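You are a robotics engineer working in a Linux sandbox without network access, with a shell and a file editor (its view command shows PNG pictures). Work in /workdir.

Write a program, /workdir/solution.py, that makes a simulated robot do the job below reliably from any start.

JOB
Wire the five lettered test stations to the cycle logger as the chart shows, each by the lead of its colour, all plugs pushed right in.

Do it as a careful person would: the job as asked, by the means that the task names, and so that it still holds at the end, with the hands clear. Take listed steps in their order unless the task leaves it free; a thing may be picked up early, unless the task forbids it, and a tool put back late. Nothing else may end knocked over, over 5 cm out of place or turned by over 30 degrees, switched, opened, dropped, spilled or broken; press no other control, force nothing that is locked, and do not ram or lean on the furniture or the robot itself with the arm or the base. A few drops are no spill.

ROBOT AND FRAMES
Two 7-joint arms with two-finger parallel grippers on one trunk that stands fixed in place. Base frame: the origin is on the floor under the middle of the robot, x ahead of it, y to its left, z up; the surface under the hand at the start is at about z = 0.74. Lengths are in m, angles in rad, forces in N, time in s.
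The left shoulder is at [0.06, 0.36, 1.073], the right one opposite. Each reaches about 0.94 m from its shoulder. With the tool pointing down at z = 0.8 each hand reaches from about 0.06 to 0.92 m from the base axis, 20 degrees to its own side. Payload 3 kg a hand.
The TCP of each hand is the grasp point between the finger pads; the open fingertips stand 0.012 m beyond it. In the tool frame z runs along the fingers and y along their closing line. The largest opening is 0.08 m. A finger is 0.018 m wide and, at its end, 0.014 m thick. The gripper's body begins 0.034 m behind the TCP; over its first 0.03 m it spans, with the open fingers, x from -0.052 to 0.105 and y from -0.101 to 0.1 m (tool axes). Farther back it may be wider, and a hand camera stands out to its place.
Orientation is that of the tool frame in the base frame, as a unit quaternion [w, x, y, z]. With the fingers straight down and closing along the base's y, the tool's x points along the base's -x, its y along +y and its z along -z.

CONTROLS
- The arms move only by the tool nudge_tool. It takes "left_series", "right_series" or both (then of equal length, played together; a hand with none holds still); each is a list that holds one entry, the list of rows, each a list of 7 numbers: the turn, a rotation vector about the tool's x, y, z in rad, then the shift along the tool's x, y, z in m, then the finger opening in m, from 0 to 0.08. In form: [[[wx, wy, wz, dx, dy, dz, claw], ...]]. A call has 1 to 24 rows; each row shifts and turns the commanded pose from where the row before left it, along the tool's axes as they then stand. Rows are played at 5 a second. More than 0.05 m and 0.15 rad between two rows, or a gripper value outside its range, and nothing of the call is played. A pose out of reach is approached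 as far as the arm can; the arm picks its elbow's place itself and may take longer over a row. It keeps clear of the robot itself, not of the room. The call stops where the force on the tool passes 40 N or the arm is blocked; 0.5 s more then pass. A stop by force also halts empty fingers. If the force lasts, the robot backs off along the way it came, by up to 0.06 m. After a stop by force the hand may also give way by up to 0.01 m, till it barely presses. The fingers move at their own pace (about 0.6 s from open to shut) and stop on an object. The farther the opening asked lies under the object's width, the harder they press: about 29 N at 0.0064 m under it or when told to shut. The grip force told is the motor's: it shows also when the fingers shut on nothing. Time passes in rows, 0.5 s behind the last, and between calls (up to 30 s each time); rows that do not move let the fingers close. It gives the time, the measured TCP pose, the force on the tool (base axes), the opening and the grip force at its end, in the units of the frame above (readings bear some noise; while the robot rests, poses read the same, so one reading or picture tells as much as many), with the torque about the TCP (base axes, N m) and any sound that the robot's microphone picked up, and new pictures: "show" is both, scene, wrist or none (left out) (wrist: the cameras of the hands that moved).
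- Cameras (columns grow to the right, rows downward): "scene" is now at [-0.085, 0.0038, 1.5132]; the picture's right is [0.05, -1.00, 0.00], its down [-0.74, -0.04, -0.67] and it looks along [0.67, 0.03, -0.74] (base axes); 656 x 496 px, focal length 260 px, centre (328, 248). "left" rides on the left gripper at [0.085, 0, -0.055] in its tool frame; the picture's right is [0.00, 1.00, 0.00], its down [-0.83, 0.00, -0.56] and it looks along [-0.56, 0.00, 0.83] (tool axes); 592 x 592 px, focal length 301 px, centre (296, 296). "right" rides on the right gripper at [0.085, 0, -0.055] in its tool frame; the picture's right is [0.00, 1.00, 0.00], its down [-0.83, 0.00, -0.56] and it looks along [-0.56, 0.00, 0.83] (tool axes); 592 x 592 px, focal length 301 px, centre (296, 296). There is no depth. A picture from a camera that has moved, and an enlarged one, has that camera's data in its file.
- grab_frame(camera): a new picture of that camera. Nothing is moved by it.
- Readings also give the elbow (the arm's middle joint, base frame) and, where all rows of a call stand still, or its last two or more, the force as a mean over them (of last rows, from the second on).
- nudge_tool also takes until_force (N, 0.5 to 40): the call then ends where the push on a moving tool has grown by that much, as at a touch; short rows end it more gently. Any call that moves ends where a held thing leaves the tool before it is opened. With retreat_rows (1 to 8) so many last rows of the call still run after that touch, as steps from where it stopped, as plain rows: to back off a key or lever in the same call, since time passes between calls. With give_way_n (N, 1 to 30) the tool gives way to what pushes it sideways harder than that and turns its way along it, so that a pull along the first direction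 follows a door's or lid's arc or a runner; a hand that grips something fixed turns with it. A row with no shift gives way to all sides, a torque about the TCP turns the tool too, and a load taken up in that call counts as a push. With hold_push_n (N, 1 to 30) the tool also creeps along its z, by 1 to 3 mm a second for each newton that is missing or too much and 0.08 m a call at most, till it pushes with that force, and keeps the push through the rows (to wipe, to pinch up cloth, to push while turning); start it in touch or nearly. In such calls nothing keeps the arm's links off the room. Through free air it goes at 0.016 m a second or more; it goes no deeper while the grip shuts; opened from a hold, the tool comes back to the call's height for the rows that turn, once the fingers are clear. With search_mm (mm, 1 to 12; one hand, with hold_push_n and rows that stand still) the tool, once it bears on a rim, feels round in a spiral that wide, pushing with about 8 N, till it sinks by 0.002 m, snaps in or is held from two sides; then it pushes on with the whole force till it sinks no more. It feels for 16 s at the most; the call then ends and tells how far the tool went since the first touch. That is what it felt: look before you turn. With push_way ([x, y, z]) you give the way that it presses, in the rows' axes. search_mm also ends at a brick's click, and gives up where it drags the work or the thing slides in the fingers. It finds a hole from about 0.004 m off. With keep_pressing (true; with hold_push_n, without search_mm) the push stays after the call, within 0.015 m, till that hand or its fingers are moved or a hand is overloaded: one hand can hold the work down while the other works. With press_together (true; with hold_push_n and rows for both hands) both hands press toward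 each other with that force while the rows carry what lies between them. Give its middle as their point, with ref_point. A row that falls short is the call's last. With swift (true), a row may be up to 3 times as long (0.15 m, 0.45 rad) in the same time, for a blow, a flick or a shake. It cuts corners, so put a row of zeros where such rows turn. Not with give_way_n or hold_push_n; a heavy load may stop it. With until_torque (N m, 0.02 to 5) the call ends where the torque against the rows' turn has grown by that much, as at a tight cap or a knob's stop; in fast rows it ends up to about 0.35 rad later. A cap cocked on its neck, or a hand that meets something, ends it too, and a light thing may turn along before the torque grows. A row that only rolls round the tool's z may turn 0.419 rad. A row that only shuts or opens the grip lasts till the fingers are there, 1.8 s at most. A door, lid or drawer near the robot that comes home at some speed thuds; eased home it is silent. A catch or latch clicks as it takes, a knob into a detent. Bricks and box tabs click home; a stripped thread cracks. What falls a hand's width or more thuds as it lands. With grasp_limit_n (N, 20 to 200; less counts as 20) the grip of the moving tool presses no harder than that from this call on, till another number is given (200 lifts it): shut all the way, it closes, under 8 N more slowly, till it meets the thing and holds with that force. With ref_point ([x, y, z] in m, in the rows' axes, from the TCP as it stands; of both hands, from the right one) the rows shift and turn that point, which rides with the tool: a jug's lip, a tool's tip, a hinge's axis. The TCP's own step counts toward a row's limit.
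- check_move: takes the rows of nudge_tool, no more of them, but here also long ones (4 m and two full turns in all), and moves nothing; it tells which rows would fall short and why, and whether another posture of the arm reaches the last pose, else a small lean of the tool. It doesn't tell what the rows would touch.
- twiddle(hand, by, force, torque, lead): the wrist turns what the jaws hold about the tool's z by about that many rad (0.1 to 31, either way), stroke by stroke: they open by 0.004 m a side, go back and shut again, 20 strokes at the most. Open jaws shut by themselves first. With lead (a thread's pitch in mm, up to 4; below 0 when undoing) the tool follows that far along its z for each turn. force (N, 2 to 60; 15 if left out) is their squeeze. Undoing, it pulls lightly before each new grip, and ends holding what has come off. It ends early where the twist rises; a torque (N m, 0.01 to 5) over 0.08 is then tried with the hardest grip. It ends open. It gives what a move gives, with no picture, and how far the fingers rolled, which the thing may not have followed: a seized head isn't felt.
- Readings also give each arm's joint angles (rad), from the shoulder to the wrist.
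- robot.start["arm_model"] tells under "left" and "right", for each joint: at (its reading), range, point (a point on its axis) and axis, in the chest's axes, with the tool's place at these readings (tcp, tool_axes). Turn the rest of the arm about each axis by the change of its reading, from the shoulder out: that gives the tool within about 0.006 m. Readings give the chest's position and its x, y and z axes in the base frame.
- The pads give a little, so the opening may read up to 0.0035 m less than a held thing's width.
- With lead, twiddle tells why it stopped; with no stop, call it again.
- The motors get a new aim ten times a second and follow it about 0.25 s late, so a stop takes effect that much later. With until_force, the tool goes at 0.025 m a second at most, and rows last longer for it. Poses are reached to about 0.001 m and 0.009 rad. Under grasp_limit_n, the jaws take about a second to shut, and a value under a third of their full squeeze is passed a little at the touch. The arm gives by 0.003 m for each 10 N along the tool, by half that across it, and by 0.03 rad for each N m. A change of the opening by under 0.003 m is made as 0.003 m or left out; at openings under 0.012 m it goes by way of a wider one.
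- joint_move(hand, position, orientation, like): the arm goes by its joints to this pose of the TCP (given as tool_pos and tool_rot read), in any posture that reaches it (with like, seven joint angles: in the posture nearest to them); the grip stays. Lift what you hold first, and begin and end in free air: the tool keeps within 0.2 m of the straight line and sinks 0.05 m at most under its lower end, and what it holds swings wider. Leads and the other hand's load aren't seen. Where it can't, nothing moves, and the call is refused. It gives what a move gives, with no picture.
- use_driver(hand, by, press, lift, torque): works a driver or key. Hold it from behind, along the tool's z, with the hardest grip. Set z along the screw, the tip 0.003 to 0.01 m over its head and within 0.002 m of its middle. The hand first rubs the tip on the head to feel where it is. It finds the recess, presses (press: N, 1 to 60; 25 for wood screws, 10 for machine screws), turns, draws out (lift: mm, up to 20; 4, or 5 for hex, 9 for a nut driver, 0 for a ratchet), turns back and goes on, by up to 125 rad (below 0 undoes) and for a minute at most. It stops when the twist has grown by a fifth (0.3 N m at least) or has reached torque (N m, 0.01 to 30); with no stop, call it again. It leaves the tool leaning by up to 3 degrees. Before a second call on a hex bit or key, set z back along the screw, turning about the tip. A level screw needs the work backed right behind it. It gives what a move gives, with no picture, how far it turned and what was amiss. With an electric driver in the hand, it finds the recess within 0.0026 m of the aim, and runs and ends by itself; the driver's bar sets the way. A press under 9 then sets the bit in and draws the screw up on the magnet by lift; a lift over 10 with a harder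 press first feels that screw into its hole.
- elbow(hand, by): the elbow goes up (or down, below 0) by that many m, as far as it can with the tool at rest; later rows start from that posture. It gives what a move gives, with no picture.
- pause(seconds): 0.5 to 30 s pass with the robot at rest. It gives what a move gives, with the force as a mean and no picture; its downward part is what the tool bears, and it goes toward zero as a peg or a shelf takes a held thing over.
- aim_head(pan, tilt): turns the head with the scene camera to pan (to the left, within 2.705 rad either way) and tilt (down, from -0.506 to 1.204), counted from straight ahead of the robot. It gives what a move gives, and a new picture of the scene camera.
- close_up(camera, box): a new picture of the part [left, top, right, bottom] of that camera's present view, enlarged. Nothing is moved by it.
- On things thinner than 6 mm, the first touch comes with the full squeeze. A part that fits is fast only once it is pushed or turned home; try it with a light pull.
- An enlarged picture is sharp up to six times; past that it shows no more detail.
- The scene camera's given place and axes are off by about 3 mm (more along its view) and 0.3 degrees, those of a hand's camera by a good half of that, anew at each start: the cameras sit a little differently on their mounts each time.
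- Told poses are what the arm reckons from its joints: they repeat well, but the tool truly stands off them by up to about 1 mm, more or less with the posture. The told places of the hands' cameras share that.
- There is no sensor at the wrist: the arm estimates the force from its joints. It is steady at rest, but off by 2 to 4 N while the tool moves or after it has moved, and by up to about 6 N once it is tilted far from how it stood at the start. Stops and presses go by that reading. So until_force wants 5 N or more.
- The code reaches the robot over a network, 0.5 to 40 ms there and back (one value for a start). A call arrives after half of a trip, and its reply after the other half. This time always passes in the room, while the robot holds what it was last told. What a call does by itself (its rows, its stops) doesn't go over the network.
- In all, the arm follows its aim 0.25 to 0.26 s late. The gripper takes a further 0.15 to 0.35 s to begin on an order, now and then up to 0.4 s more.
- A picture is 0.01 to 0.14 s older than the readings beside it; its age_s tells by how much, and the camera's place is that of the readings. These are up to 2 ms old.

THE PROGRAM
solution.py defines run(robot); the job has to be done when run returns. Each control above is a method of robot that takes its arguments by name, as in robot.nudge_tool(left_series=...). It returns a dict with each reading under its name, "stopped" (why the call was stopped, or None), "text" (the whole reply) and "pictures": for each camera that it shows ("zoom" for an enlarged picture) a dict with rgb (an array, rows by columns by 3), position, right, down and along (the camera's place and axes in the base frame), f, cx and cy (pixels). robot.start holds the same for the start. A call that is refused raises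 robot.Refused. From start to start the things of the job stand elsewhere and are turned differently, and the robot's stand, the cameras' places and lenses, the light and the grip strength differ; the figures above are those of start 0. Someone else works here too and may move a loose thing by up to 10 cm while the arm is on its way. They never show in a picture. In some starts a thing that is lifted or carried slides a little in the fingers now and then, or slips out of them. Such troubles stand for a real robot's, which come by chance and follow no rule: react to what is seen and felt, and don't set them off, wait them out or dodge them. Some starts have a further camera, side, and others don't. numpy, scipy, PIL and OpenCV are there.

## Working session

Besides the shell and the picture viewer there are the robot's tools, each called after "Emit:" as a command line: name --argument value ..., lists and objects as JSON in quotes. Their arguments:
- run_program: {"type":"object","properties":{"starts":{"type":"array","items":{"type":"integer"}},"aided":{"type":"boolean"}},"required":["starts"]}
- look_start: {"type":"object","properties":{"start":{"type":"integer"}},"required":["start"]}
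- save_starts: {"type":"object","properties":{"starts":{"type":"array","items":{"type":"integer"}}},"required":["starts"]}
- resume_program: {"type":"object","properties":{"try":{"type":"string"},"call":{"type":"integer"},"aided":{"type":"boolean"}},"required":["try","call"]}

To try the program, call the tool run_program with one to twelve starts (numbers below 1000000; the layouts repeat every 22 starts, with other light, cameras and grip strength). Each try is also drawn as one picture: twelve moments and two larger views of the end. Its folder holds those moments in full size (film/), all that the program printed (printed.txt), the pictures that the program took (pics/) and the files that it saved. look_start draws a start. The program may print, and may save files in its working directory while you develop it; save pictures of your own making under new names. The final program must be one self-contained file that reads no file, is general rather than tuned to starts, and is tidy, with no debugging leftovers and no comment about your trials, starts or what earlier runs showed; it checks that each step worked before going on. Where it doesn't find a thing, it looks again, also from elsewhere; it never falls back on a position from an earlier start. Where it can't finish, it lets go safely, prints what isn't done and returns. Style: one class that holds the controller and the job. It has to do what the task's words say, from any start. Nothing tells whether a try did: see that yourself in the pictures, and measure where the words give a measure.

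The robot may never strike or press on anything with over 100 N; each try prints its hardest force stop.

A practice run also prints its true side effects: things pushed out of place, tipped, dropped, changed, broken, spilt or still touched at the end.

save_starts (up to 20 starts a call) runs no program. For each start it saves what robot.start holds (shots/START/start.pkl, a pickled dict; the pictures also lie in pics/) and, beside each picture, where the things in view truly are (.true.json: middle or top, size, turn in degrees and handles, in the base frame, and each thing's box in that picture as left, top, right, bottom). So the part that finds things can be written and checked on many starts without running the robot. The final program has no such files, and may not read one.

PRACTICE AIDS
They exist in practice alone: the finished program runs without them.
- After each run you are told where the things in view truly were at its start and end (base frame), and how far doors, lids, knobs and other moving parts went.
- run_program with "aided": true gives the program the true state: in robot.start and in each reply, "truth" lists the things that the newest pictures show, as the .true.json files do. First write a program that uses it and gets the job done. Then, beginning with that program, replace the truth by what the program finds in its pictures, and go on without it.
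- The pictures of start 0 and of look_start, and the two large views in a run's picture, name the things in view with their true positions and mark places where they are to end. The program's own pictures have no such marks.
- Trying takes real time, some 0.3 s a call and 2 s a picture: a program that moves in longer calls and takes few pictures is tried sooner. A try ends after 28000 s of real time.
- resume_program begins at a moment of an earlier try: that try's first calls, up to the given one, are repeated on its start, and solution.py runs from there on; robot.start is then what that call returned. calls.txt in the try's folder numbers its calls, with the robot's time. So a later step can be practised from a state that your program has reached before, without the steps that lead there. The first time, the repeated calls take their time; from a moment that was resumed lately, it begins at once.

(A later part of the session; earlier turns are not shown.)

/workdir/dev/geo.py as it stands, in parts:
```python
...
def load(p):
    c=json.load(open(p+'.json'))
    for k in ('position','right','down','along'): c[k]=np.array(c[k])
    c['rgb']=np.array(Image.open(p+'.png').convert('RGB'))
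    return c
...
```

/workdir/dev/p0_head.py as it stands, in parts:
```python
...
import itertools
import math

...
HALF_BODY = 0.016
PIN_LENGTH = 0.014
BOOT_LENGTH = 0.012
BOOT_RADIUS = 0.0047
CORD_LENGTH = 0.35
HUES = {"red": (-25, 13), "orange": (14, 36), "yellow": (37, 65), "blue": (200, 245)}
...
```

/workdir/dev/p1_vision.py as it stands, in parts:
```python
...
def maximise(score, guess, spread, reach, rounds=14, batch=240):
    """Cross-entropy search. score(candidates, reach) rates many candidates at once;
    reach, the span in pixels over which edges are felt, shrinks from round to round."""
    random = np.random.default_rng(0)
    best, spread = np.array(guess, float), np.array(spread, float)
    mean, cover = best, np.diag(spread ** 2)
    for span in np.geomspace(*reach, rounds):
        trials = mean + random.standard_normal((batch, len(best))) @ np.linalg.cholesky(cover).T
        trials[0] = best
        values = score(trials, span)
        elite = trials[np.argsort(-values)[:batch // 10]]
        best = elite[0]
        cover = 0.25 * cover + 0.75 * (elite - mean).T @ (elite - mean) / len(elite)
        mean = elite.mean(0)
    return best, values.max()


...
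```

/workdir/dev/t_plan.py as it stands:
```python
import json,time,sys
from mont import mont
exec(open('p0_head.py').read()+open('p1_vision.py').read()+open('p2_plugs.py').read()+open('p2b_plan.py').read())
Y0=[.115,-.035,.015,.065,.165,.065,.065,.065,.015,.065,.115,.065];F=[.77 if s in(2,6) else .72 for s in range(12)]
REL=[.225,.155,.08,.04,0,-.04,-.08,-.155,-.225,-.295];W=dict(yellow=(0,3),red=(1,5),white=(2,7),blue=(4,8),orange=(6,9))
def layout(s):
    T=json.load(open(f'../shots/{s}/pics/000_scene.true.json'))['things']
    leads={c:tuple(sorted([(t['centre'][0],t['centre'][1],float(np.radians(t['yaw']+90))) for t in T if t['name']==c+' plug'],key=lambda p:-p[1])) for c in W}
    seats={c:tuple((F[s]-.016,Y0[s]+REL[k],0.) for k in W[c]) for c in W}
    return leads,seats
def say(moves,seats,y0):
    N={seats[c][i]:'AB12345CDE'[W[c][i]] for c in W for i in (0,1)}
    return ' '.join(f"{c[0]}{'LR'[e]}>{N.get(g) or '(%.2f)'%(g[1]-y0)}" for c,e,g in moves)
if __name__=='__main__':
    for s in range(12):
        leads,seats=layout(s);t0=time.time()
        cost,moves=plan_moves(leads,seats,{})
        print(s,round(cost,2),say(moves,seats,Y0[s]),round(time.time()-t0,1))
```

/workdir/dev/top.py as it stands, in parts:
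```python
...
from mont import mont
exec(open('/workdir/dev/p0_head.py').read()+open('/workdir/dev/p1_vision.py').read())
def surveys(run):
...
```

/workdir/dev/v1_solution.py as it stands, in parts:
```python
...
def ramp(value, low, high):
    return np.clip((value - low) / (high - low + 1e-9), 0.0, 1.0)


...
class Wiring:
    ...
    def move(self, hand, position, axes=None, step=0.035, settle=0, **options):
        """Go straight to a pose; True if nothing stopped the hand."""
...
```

View /workdir/dev/m1.png

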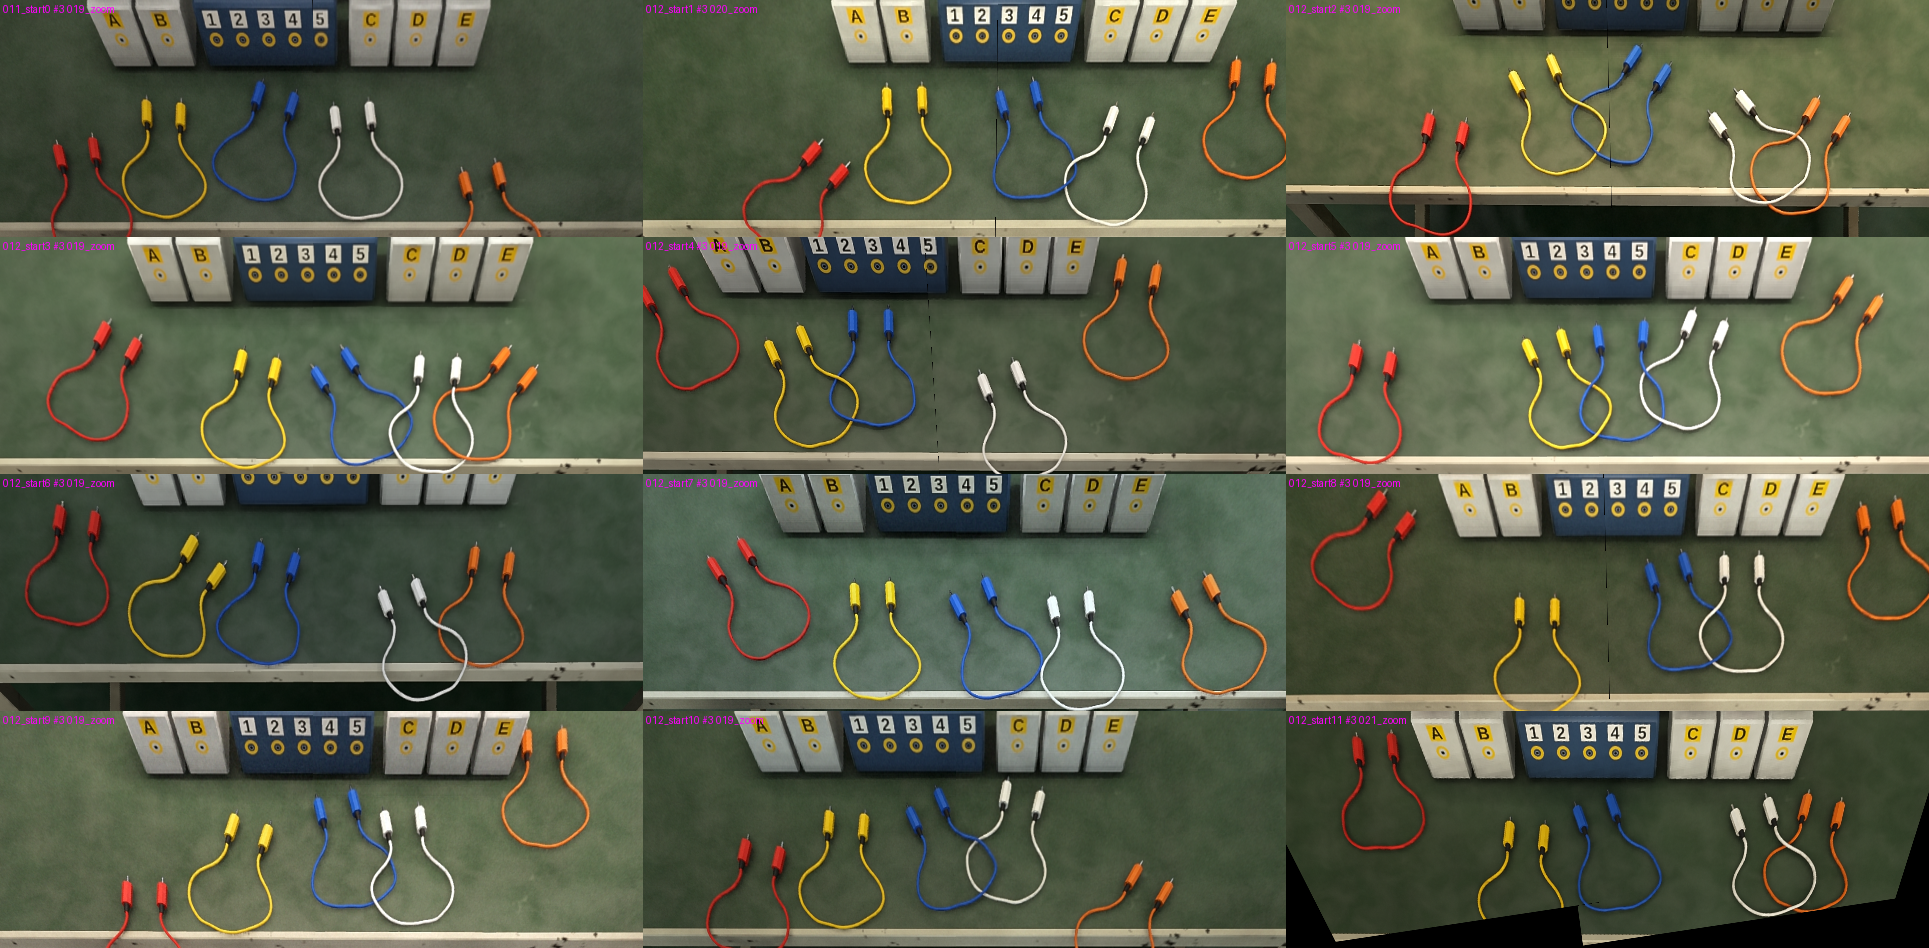

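```bash
cd /workdir/dev && python - <<'E'
import pickle,numpy as np
np.set_printoptions(precision=3,suppress=True)
s=pickle.load(open('../shots/0/start.pkl','rb'))
print([k for k in s])
for h in('left','right'):
    m=s['arm_model'][h]
    print(h,type(m), m if not isinstance(m,dict) else {k:v for k,v in m.items()})
E
sed -n 1,40p ../runs/012_start2/log.txt | grep -v push | cut -c1-220; cat geo.py mont.py
```

```text
['stopped', 'text', 'clock', 'left_tool_pos', 'left_tool_rot', 'left_wrist_force', 'left_wrist_torque', 'left_finger_gap', 'left_finger_force', 'left_joint angles', 'left_elbow', 'right_tool_pos', 'right_tool_rot', 'right_wrist_force', 'right_wrist_torque', 'right_finger_gap', 'right_finger_force', 'right_joint angles', 'right_elbow', 'chest position', 'chest axes', 'head pan, tilt', 'pictures', 'arm_model']
left <class 'dict'> {'at': [0.0178, -0.19652, 0.01623, 2.39058, 0.00401, 0.94684, 0.03246], 'range': [[-2.86234, 2.86234], [-1.72788, 1.72788], [-2.86234, 2.86234], [0.10472, 3.03687], [-2.86234, 2.86234], [-0.57596, 3.12414], [-3.64774, 2.07694]], 'point': [[0.06, 0.36, 0.0], [0.06, 0.36, 0.0], [-0.0017, 0.3611, 0.3099], [0.0792, 0.3583, 0.326], [0.4389, 0.3466, 0.1689], [0.4389, 0.3466, 0.1689], [0.5269, 0.3438, 0.0619]], 'axis': [[0.0, 0.0, -1.0], [0.0179, 0.9998, 0.0], [0.1953, -0.0035, -0.9807], [0.0339, 0.9994, 0.0032], [-0.8115, 0.0256, 0.5837], [0.0315, 0.9995, -0.0001], [-0.0006, 0.0002, 1.0]], 'slides': [False, False, False, False, False, False, False], 'tcp': [0.527, 0.3438, -0.0381], 'tool_axes': [[-1.0, -0.0009, -0.0006], [-0.0009, 1.0, -0.0002], [0.0006, -0.0002, -1.0]]}
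right <class 'dict'> {'at': [0.1967, 0.25848, 0.07714, 1.76592, -0.02217, 1.11771, 0.28082], 'range': [[-2.86234, 2.86234], [-1.72788, 1.72788], [-2.86234, 2.86234], [0.10472, 3.03687], [-2.86234, 2.86234], [-0.57596, 3.12414], [-3.64774, 2.07694]], 'point': [[0.06, -0.36, 0.0], [0.06, -0.36, 0.0], [0.1392, -0.3442, 0.3055], [0.2159, -0.3224, 0.2845], [0.5829, -0.2184, 0.1907], [0.5829, -0.2184, 0.1907], [0.6675, -0.194, 0.0837]], 'axis': [[0.0, 0.0, 1.0], [-0.1955, 0.9807, 0.0], [0.2506, 0.05, 0.9668], [-0.268, 0.9632, 0.0197], [0.864, 0.2494, -0.4374], [-0.2774, 0.9608, -0.0002], [0.0004, -0.0001, -1.0]], 'slides': [False, False, False, False, False, False, False], 'tcp': [0.6675, -0.194, -0.0163], 'tool_axes': [[-1.0, -0.0003, -0.0004], [-0.0003, 1.0, -0.0001], [0.0004, -0.0001, -1.0]]}
[17] job {0: 'yellow', 1: 'red', 7: 'white', 8: 'blue', 9: 'orange', 2: 'white', 3: 'yellow', 4: 'blue', 5: 'red', 6: 'orange'} [0.7738 0.0148 0.782 ] -0.0061033780253620384 {'left': array([ 0.001 , -0.0009, -0.0004]), '
[19] survey red(0.602,0.268,-13|0.86,0.9,1.0) red(0.616,0.322,-14|0.85,0.8,1.0) blue(0.694,-0.051,-31|0.81,0.7,1.0) white(0.619,-0.140,34|0.75,0.8,1.0) blue(0.724,-0.004,-33|0.81,0.7,0.9) orange(0.642,-0.288,-31|0.72,0.8
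[25] held [-2.9 -0.   8.6] [('left', 0.0133, 28.1, array([0.7164, 0.    , 0.7543]))]
[30] line rel [ 4.9  0.  -7.2] rot [ 0.2  0.4 -0.2] 1.0 ring [0.7699 0.0151 0.782 ] 0.9
[32] line rel [ 5.2 -0.  -7.1] rot [-0.7 -0.1 -0.3] 0.92 ring [0.7688 0.0151 0.7822] 1.0
[33] before [-4.5209  0.0045  0.4395]
[34] touch [ 5.865   0.3047 -0.2299] [-2.2 -0.1 -1.8]
[40]   .. nudge_tool None ['heard: snap']
[45] result left blue 4 True
[49] survey red(0.602,0.268,-14|0.86,0.8,1.0) red(0.616,0.322,-13|0.85,0.9,1.0) blue(0.694,-0.051,-27|0.81,0.7,1.0) white(0.619,-0.140,34|0.75,0.8,1.0) orange(0.642,-0.288,-31|0.72,0.8,1.0) orange(0.614,-0.336,-32|0.67,0
[55] held [-2.3 -0.   9.6] [('left', 0.0133, 28.1, array([0.6752, 0.1797, 0.7555]))]
[60] line rel [ 2.8 -0.  -8.3] rot [-0.9  0.2 -0.2] 0.92 ring [0.7703 0.2405 0.782 ] 0.98
[61] before [-3.2832 -0.2489 -0.1136]
[62] touch [ 7.416  -0.1112  0.2864] [-4.3  0.9 -1. ]
[67]   .. nudge_tool None ['heard: snap']
[71] result left yellow 0 True
[75] survey red(0.616,0.322,-14|0.86,0.9,1.0) red(0.602,0.268,-13|0.84,0.8,1.0) blue(0.694,-0.051,-33|0.81,0.7,1.0) white(0.619,-0.140,34|0.75,0.8,1.0) orange(0.641,-0.288,-31|0.72,0.8,1.0) orange(0.614,-0.336,-33|0.67,0
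[81] held [-6.3  0.   9.7] [('left', 0.0133, 28.1, array([0.726 , 0.1118, 0.7543]))]
[86] line rel [ 7.6 -0.  -6.2] rot [-0.5  2.8 -0.9] 1.0 ring [0.7699 0.0555 0.7821] 1.0
[87] before [-4.2049 -0.1498 -0.3115]
[88] touch [ 5.9072 -0.3498 -0.137 ] [-4.3  1.8  1.3]
[93]   .. nudge_tool None ['heard: snap']
import json,numpy as np
from PIL import Image
def load(p):
    c=json.load(open(p+'.json'))
    for k in ('position','right','down','along'): c[k]=np.array(c[k])
    c['rgb']=np.array(Image.open(p+'.png').convert('RGB'))
    return c
def ray(c,u,v):
    d=c['along']+(u-c['cx'])/c['f']*c['right']+(v-c['cy'])/c['f']*c['down']
    return d/np.linalg.norm(d)
def tri(obs):
    A=np.zeros((3,3));b=np.zeros(3)
    for c,u,v in obs:
        d=ray(c,u,v);M=np.eye(3)-np.outer(d,d);A+=M;b+=M@c['position']
    return np.linalg.solve(A,b)
def onplane(c,u,v,ax,val):
    d=ray(c,u,v);return c['position']+d*(val-c['position'][ax])/d[ax]
def proj(c,p):
    q=np.asarray(p)-c['position'];z=q@c['along']
    return np.stack([c['cx']+c['f']*(q@c['right'])/z,c['cy']+c['f']*(q@c['down'])/z],-1)
np.set_printoptions(precision=4,suppress=True,linewidth=160)
import sys
from PIL import Image, ImageDraw
def mont(files,out,cols,crop=None,scale=1,labels=None):
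    ims=[]
    for i,f in enumerate(files):
        im=Image.open(f).convert('RGB') if isinstance(f,str) else Image.fromarray(f)
        if crop: im=im.crop(crop)
        if scale!=1: im=im.resize((int(im.width*scale),int(im.height*scale)),Image.LANCZOS)
        if labels: ImageDraw.Draw(im).text((3,3),str(labels[i]),fill=(255,0,255))
        ims.append(im)
    w=max(i.width for i in ims);h=max(i.height for i in ims)
    M=Image.new('RGB',(w*cols,h*((len(ims)+cols-1)//cols)))
    for i,im in enumerate(ims): M.paste(im,(i%cols*w,i//cols*h))
    M.save(out)
```

```bash
cd /workdir/dev && cat > p2b_plan.py <<'E'


# ---------------------------------------------------------------- order of work
# A place is the (x, y, yaw) of a plug seen from above, in the rig's axes; a lead is a pair of places.

CORD_LINKS = 18
BENDING = np.linalg.inv(2 * np.eye(CORD_LINKS) - np.eye(CORD_LINKS, k=1) - np.eye(CORD_LINKS, k=-1))


@functools.lru_cache(maxsize=50000)
def lead_line(lead):
    """The line from pin to pin, as complex numbers, of a lead whose cord bends as little as it can."""
    left, right = sorted(lead, key=lambda place: -place[1])
    start, end = (complex(x, y) - (HALF_BODY + BOOT_LENGTH) * np.exp(1j * yaw) for x, y, yaw in (left, right))
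    link = max(CORD_LENGTH, 1.1 * abs(end - start)) / CORD_LINKS
    angles = even = np.linspace(left[2] + np.pi, right[2] + 2 * np.pi, CORD_LINKS + 2)[1:-1]
    for _ in range(12):
        slope = link * np.array([-np.sin(angles), np.cos(angles)])
        miss = end - start - link * np.exp(1j * angles).sum()
        pull = np.linalg.solve(slope @ BENDING @ slope.T + 1e-9 * np.eye(2),
                               [miss.real, miss.imag] + slope @ (angles - even))
        angles = angles + np.clip(0.7 * (even + BENDING @ slope.T @ pull - angles), -0.4, 0.4)
    body = np.linspace(0.0, 2 * HALF_BODY + BOOT_LENGTH + PIN_LENGTH, 5)
    return np.concatenate([start + body[::-1] * np.exp(1j * left[2]), start + link * np.cumsum(np.exp(1j * angles)),
                           end + body[1:] * np.exp(1j * right[2])])


@functools.lru_cache(maxsize=200000)
def crowding(place, lead):
    """How much a lead is in the way of the fingers at a place, 0 to 1."""
    line = lead_line(lead)
    if place in lead:
        line = line[12:] if place[1] == max(lead[0][1], lead[1][1]) else line[:-12]
    return float(ramp(-np.abs(line - complex(*place[:2])).min(), -0.048, -0.022) ** 2)


@functools.lru_cache(maxsize=200000)
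def encloses(lead, place):
    """Whether a place lies inside the bow that a lead makes with the rig."""
    line = lead_line(lead)
    line = np.concatenate([[line[0] + 1], line, [line[-1] + 1]]) - complex(*place[:2])
    return int(abs(np.angle(line * np.roll(line, 1).conj()).sum()) > np.pi)


def plan_cost(moves, leads, seats):
    """The trouble to be expected from moves (colour, end, place), made one after the other.
    The unit is the trouble of laying one plug aside."""
    leads, passes, curls, cost = dict(leads), {}, [], 0.0
    filled = [place for lead in leads.values() for place in lead if place in seats]
    for colour, end, goal in moves:
        start, mate = leads[colour][end], leads[colour][1 - end]
        cost += 0.3 * math.dist(start[:2], goal[:2]) + 5 * sum(crowding(start, lead) for lead in leads.values())
        cost += sum(seat[0] - start[0] < 0.042 and abs(seat[1] - start[1]) < 0.12 for seat in filled)
        cost += sum(3 * (low < start[1] < high) + (low < goal[1] < high) for low, high in curls)
        # A plug that is taken past its mate throws a curl into the cord; one taken far off drags the mate.
        curled = (start[1] > mate[1]) != (goal[1] > mate[1])
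        span = math.dist(goal[:2], mate[:2])
        if goal in seats and mate in seats:
            cost += 1.2 * curled
            curls += curled * [(min(goal[1], mate[1]) - 0.02, max(goal[1], mate[1]) + 0.02)]
        else:
            cost += 8 * curled + 60 * max(span - 0.27, 0) + (mate not in seats) * 120 * max(span - 0.12, 0) ** 2
        leads[colour] = (goal, mate) if end == 0 else (mate, goal)
        if goal in seats:
            filled.append(goal)
        else:
            cost += 1 + 5 * sum(crowding(goal, lead) for lead in leads.values())
        for other, lead in leads.items():
            if other != colour:
                over = (encloses(lead, goal) - encloses(lead, start)) * (1 - 2 * end)
                passes[colour, other] = passes.get((colour, other), 0) + over
    # Two leads that have each been taken over the other are hooked together.
    return cost + 2.5 * sum(bool(count and passes.get(pair[::-1])) for pair, count in passes.items())


def plan_moves(leads, seats, reluctance):
    """The order of moves, with plugs first laid aside where that helps, that keeps finished
    cords off the loose plugs and the leads out of one another. seats gives each colour's two
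    places in the rig, reluctance an extra cost for laying aside a plug of that colour."""
    random = np.random.default_rng(0)
    all_seats = {seat for pair in seats.values() for seat in pair}
    loose = [(colour, end) for colour, lead in leads.items() for end in (0, 1) if lead[end] not in all_seats]
    free = {colour: [seat for seat in seats[colour] if seat not in leads[colour]] for colour in leads}

    def moves_of(genes):
        """A plug's genes: when it is plugged in, when and where it is laid aside, to which seat it goes."""
        moves, swapped = [], {}
        for (colour, end), (time, early, left, back, swap) in zip(loose, genes.tolist()):
            seat = free[colour][(swapped.setdefault(colour, swap > 0.6) + end) % len(free[colour])]
            moves.append((time, colour, end, seat))
            if early > 0.7:
                aside = (seat[0] - 0.065 - 0.03 * (back > 0.6), leads[colour][end][1] + 0.015 * round(24 * left - 12), 0.0)
                moves.append((time * (early - 0.7) / 0.3, colour, end, aside))
        return [move[1:] for move in sorted(moves)]

    def cost_of(genes):
        moves = moves_of(genes)
        return plan_cost(moves, leads, all_seats) + sum(reluctance[move[0]] for move in moves if move[2] not in all_seats)

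    def anneal(genes, heat):
        cost = cost_of(genes)
        for heat in np.geomspace(heat, 0.03, 60 * len(loose) ** 2):
            trial = genes.copy()
            for plug in random.integers(len(loose), size=random.integers(1, 4)):
                trial[plug] = np.where(random.random(5) < 0.35, random.random(5), trial[plug])
            trial_cost = cost_of(trial)
            if trial_cost < cost + heat * random.exponential():
                genes, cost = trial, trial_cost
        return cost, genes

    results = [anneal(random.random((len(loose), 5)) * [1, 0.7, 1, 1, 0.6], 1.2) for _ in range(10)]
    return min(results, key=lambda result: result[0])[0], moves_of(min(results, key=lambda result: result[0])[1])
E
sed -i 's/CORD_LENGTH = 0.35/CORD_LENGTH = 0.36/' p0_head.py
sed -i 's/plan_moves(leads,seats,{})/plan_moves(leads,seats,dict.fromkeys(W,0))/' t_plan.py
python t_plan.py
```

```text
0 4.81 wR>C yL>A bL>3 yR>2 bR>D oL>E wL>1 oR>5 rR>(0.14) rL>B rR>4 6.4
1 5.22 bR>(-0.05) wL>(-0.14) wR>C yL>A bL>3 yR>2 rR>(0.13) bR>D oL>E wL>1 rL>B oR>5 rR>4 7.5
2 5.03 bL>3 wL>(-0.11) yL>A yR>2 wR>C wL>1 rR>B bR>D rL>4 oL>E oR>5 7.1
3 6.09 bL>3 wL>(-0.12) wR>C bR>D yR>2 rR>B yL>A wL>1 oL>E oR>5 rL>4 7.0
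4 7.14 wL>(-0.13) yL>A wR>C bR>(-0.04) bL>3 wL>1 yR>2 rR>B bR>D rL>4 oL>E oR>5 7.8
5 5.96 yR>2 wL>(-0.15) wR>C yL>A wL>1 oL>E bL>3 rR>B rL>4 bR>D oR>5 6.7
6 5.78 yL>A bR>(-0.04) bL>3 yR>2 rR>B wR>C oR>E wL>1 bR>D rL>4 oL>5 7.6
7 7.74 bL>3 yR>2 yL>A rR>(0.15) oL>E wL>C wR>(-0.37) rL>B bR>D rR>4 oR>5 wR>1 7.2
8 9.04 bL>3 bR>(-0.05) yR>2 wL>(-0.11) wR>C bR>D yL>A oL>E rR>B wL>1 rL>4 oR>5 7.2
9 5.84 bR>D wR>C oL>E yR>2 yL>A wL>1 bL>3 rR>(0.14) oR>5 rL>B rR>4 6.8
10 6.17 bR>(-0.05) wL>(-0.11) oL>(-0.27) wR>C bL>3 bR>D yR>2 yL>(0.09) rR>B yL>A wL>1 rL>4 oR>E oL>5 8.5
11 7.62 bR>(-0.07) wL>(-0.13) wR>C bL>3 oL>E yR>2 bR>D wL>1 yL>A rR>B oR>5 rL>4 8.0
```

```bash
cd /workdir/dev && python - <<'E'
s=open('p2b_plan.py').read()
s=s[:s.index('def plan_moves')]+'''def plan_moves(leads, seats, reluctance, earlier):
    """The order of moves, with plugs first laid aside where that helps, that keeps finished cords
    off the loose plugs and the leads out of one another. seats gives each colour's two places in
    the rig, reluctance an extra cost for laying aside a plug of that colour, earlier an old plan."""
    chance = random.Random(0)
    all_seats = {seat for pair in seats.values() for seat in pair}

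    def cost_of(moves):
        return plan_cost(moves, leads, all_seats) + sum(reluctance[move[0]] for move in moves if move[2] not in all_seats)

    def vary(moves):
        """Change when one plug is plugged in, and whether, when and where it is laid aside before."""
        colour, end, _ = chance.choice(moves)
        *aside, seat = [move[2] for move in moves if move[:2] == (colour, end)]
        times = [k for k, move in enumerate(moves) if move[:2] == (colour, end)]
        change = chance.random()
        if change < 0.3:
            y = leads[colour][end][1] + chance.uniform(-0.18, 0.18)
            aside = [(seat[0] - chance.choice((0.065, 0.095)), round(y, 2), 0.0)]
            times = times if len(times) == 2 and change < 0.15 else [chance.uniform(-1, times[-1]), times[-1]]
        elif change < 0.45:
            aside, times = [], times[-1:]
        else:
            times[chance.randrange(len(times))] = chance.uniform(-1, len(moves))
        timed = [(k, move) for k, move in enumerate(moves) if move[:2] != (colour, end)]
        timed += [(time, (colour, end, place)) for time, place in zip(sorted(times), [*aside, seat])]
        return [move for _, move in sorted(timed)]

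    def anneal(moves, first_heat):
        best = now = (cost_of(moves), moves)
        for heat in np.geomspace(first_heat, 0.03, 40 * len(moves) ** 2):
            trial = vary(now[1] if chance.random() < 0.6 else vary(now[1]))
            cost = cost_of(trial)
            if cost < now[0] + heat * chance.expovariate(1):
                now = (cost, trial)
                best = min(best, now)
        return best

    choices = []
    for colour, lead in leads.items():
        loose = [end for end in (0, 1) if lead[end] not in all_seats]
        free = [seat for seat in seats[colour] if seat not in lead]
        to_one_side = len(free) == 2 and (lead[1][1] > free[0][1] - 0.02 or lead[0][1] < free[1][1] + 0.02)
        choices.append([[(colour, end, seat) for end, seat in zip(loose, order)]
                        for order in [free, free[::-1]][:1 + to_one_side]])
    starts = [sum(choice, []) for choice in itertools.product(*choices)]
    plans = [anneal(moves, 1.0) for moves in starts * max(8 // len(starts), 2)]
    earlier = [move for move in earlier if move[0] in leads and leads[move[0]][move[1]] not in all_seats]
    if any(set(moves) == {move for move in earlier if move[2] in all_seats} for moves in starts):
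        plans.append((cost_of(earlier), earlier))
    return min(anneal(moves, 0.4) for _, moves in sorted(plans)[:3])
'''
open('p2b_plan.py','w').write(s)
E
sed -i 's/^import math$/import math\nimport random/' p0_head.py
sed -i 's/    random = np.random.default_rng(0)\n//' p1_vision.py
python - <<'E'
s=open('/workdir/dev/p1_vision.py').read()
s=s.replace("    random = np.random.default_rng(0)\n","    chance = np.random.default_rng(0)\n").replace("mean + random.standard_normal","mean + chance.standard_normal")
open('/workdir/dev/p1_vision.py','w').write(s)
E
sed -i 's/dict.fromkeys(W,0))/dict.fromkeys(W,0),[])/' t_plan.py; python t_plan.py
```

```text
0 4.22 bL>3 wR>C yL>A oL>(-0.27) yR>2 bR>D rR>(0.14) rL>B oR>E rR>4 wL>1 oL>5 5.7
1 5.18 bR>(-0.05) bL>3 wL>(-0.11) oL>E wR>C bR>D yL>A wL>1 yR>2 rR>(0.14) rL>B rR>4 oR>5 10.8
2 3.95 bL>3 wL>(-0.10) oL>(-0.27) wR>C yL>A oR>E yR>2 wL>1 rR>(0.14) bR>D rL>B oL>5 rR>4 10.4
3 5.53 oL>(-0.29) yR>2 wL>(-0.12) rR>B yL>A bL>3 wR>C oR>E bR>D wL>1 rL>4 oL>5 9.7
4 7.14 bR>(-0.07) wL>(-0.12) yL>A bL>3 yR>2 wR>C wL>1 oL>E bR>D rR>B rL>4 oR>5 17.8
5 5.6 oL>E yR>2 yL>A bL>3 wL>(-0.14) wR>C wL>1 rR>B bR>D rL>4 oR>5 8.7
6 5.78 bR>(-0.04) bL>3 wR>C yL>A yR>2 wL>1 oR>E rR>B bR>D rL>4 oL>5 6.4
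7 5.86 bL>3 wL>(-0.14) wR>C yR>2 wL>1 yL>A oL>(-0.28) bR>D rR>B rL>4 oR>E oL>5 9.7
8 9.82 wL>(-0.01) yR>2 wR>C oL>E yL>A rR>B bR>D wL>1 bL>3 oR>5 rL>4 10.8
9 5.54 bR>D oL>(-0.28) oR>E wR>C yR>2 yL>A wL>1 oL>5 rR>(0.14) bL>3 rL>B rR>4 5.9
10 5.77 bR>(-0.04) wL>(-0.10) bL>3 oL>(-0.28) yR>2 wR>C yL>(0.17) rR>(0.12) yL>A bR>D rL>B wL>1 oR>E oL>5 rR>4 14.1
11 7.43 bR>(-0.07) bL>3 wL>(-0.14) wR>C yR>2 yL>A oL>(-0.27) oR>E wL>1 bR>D rR>B oL>5 rL>4 12.2
```

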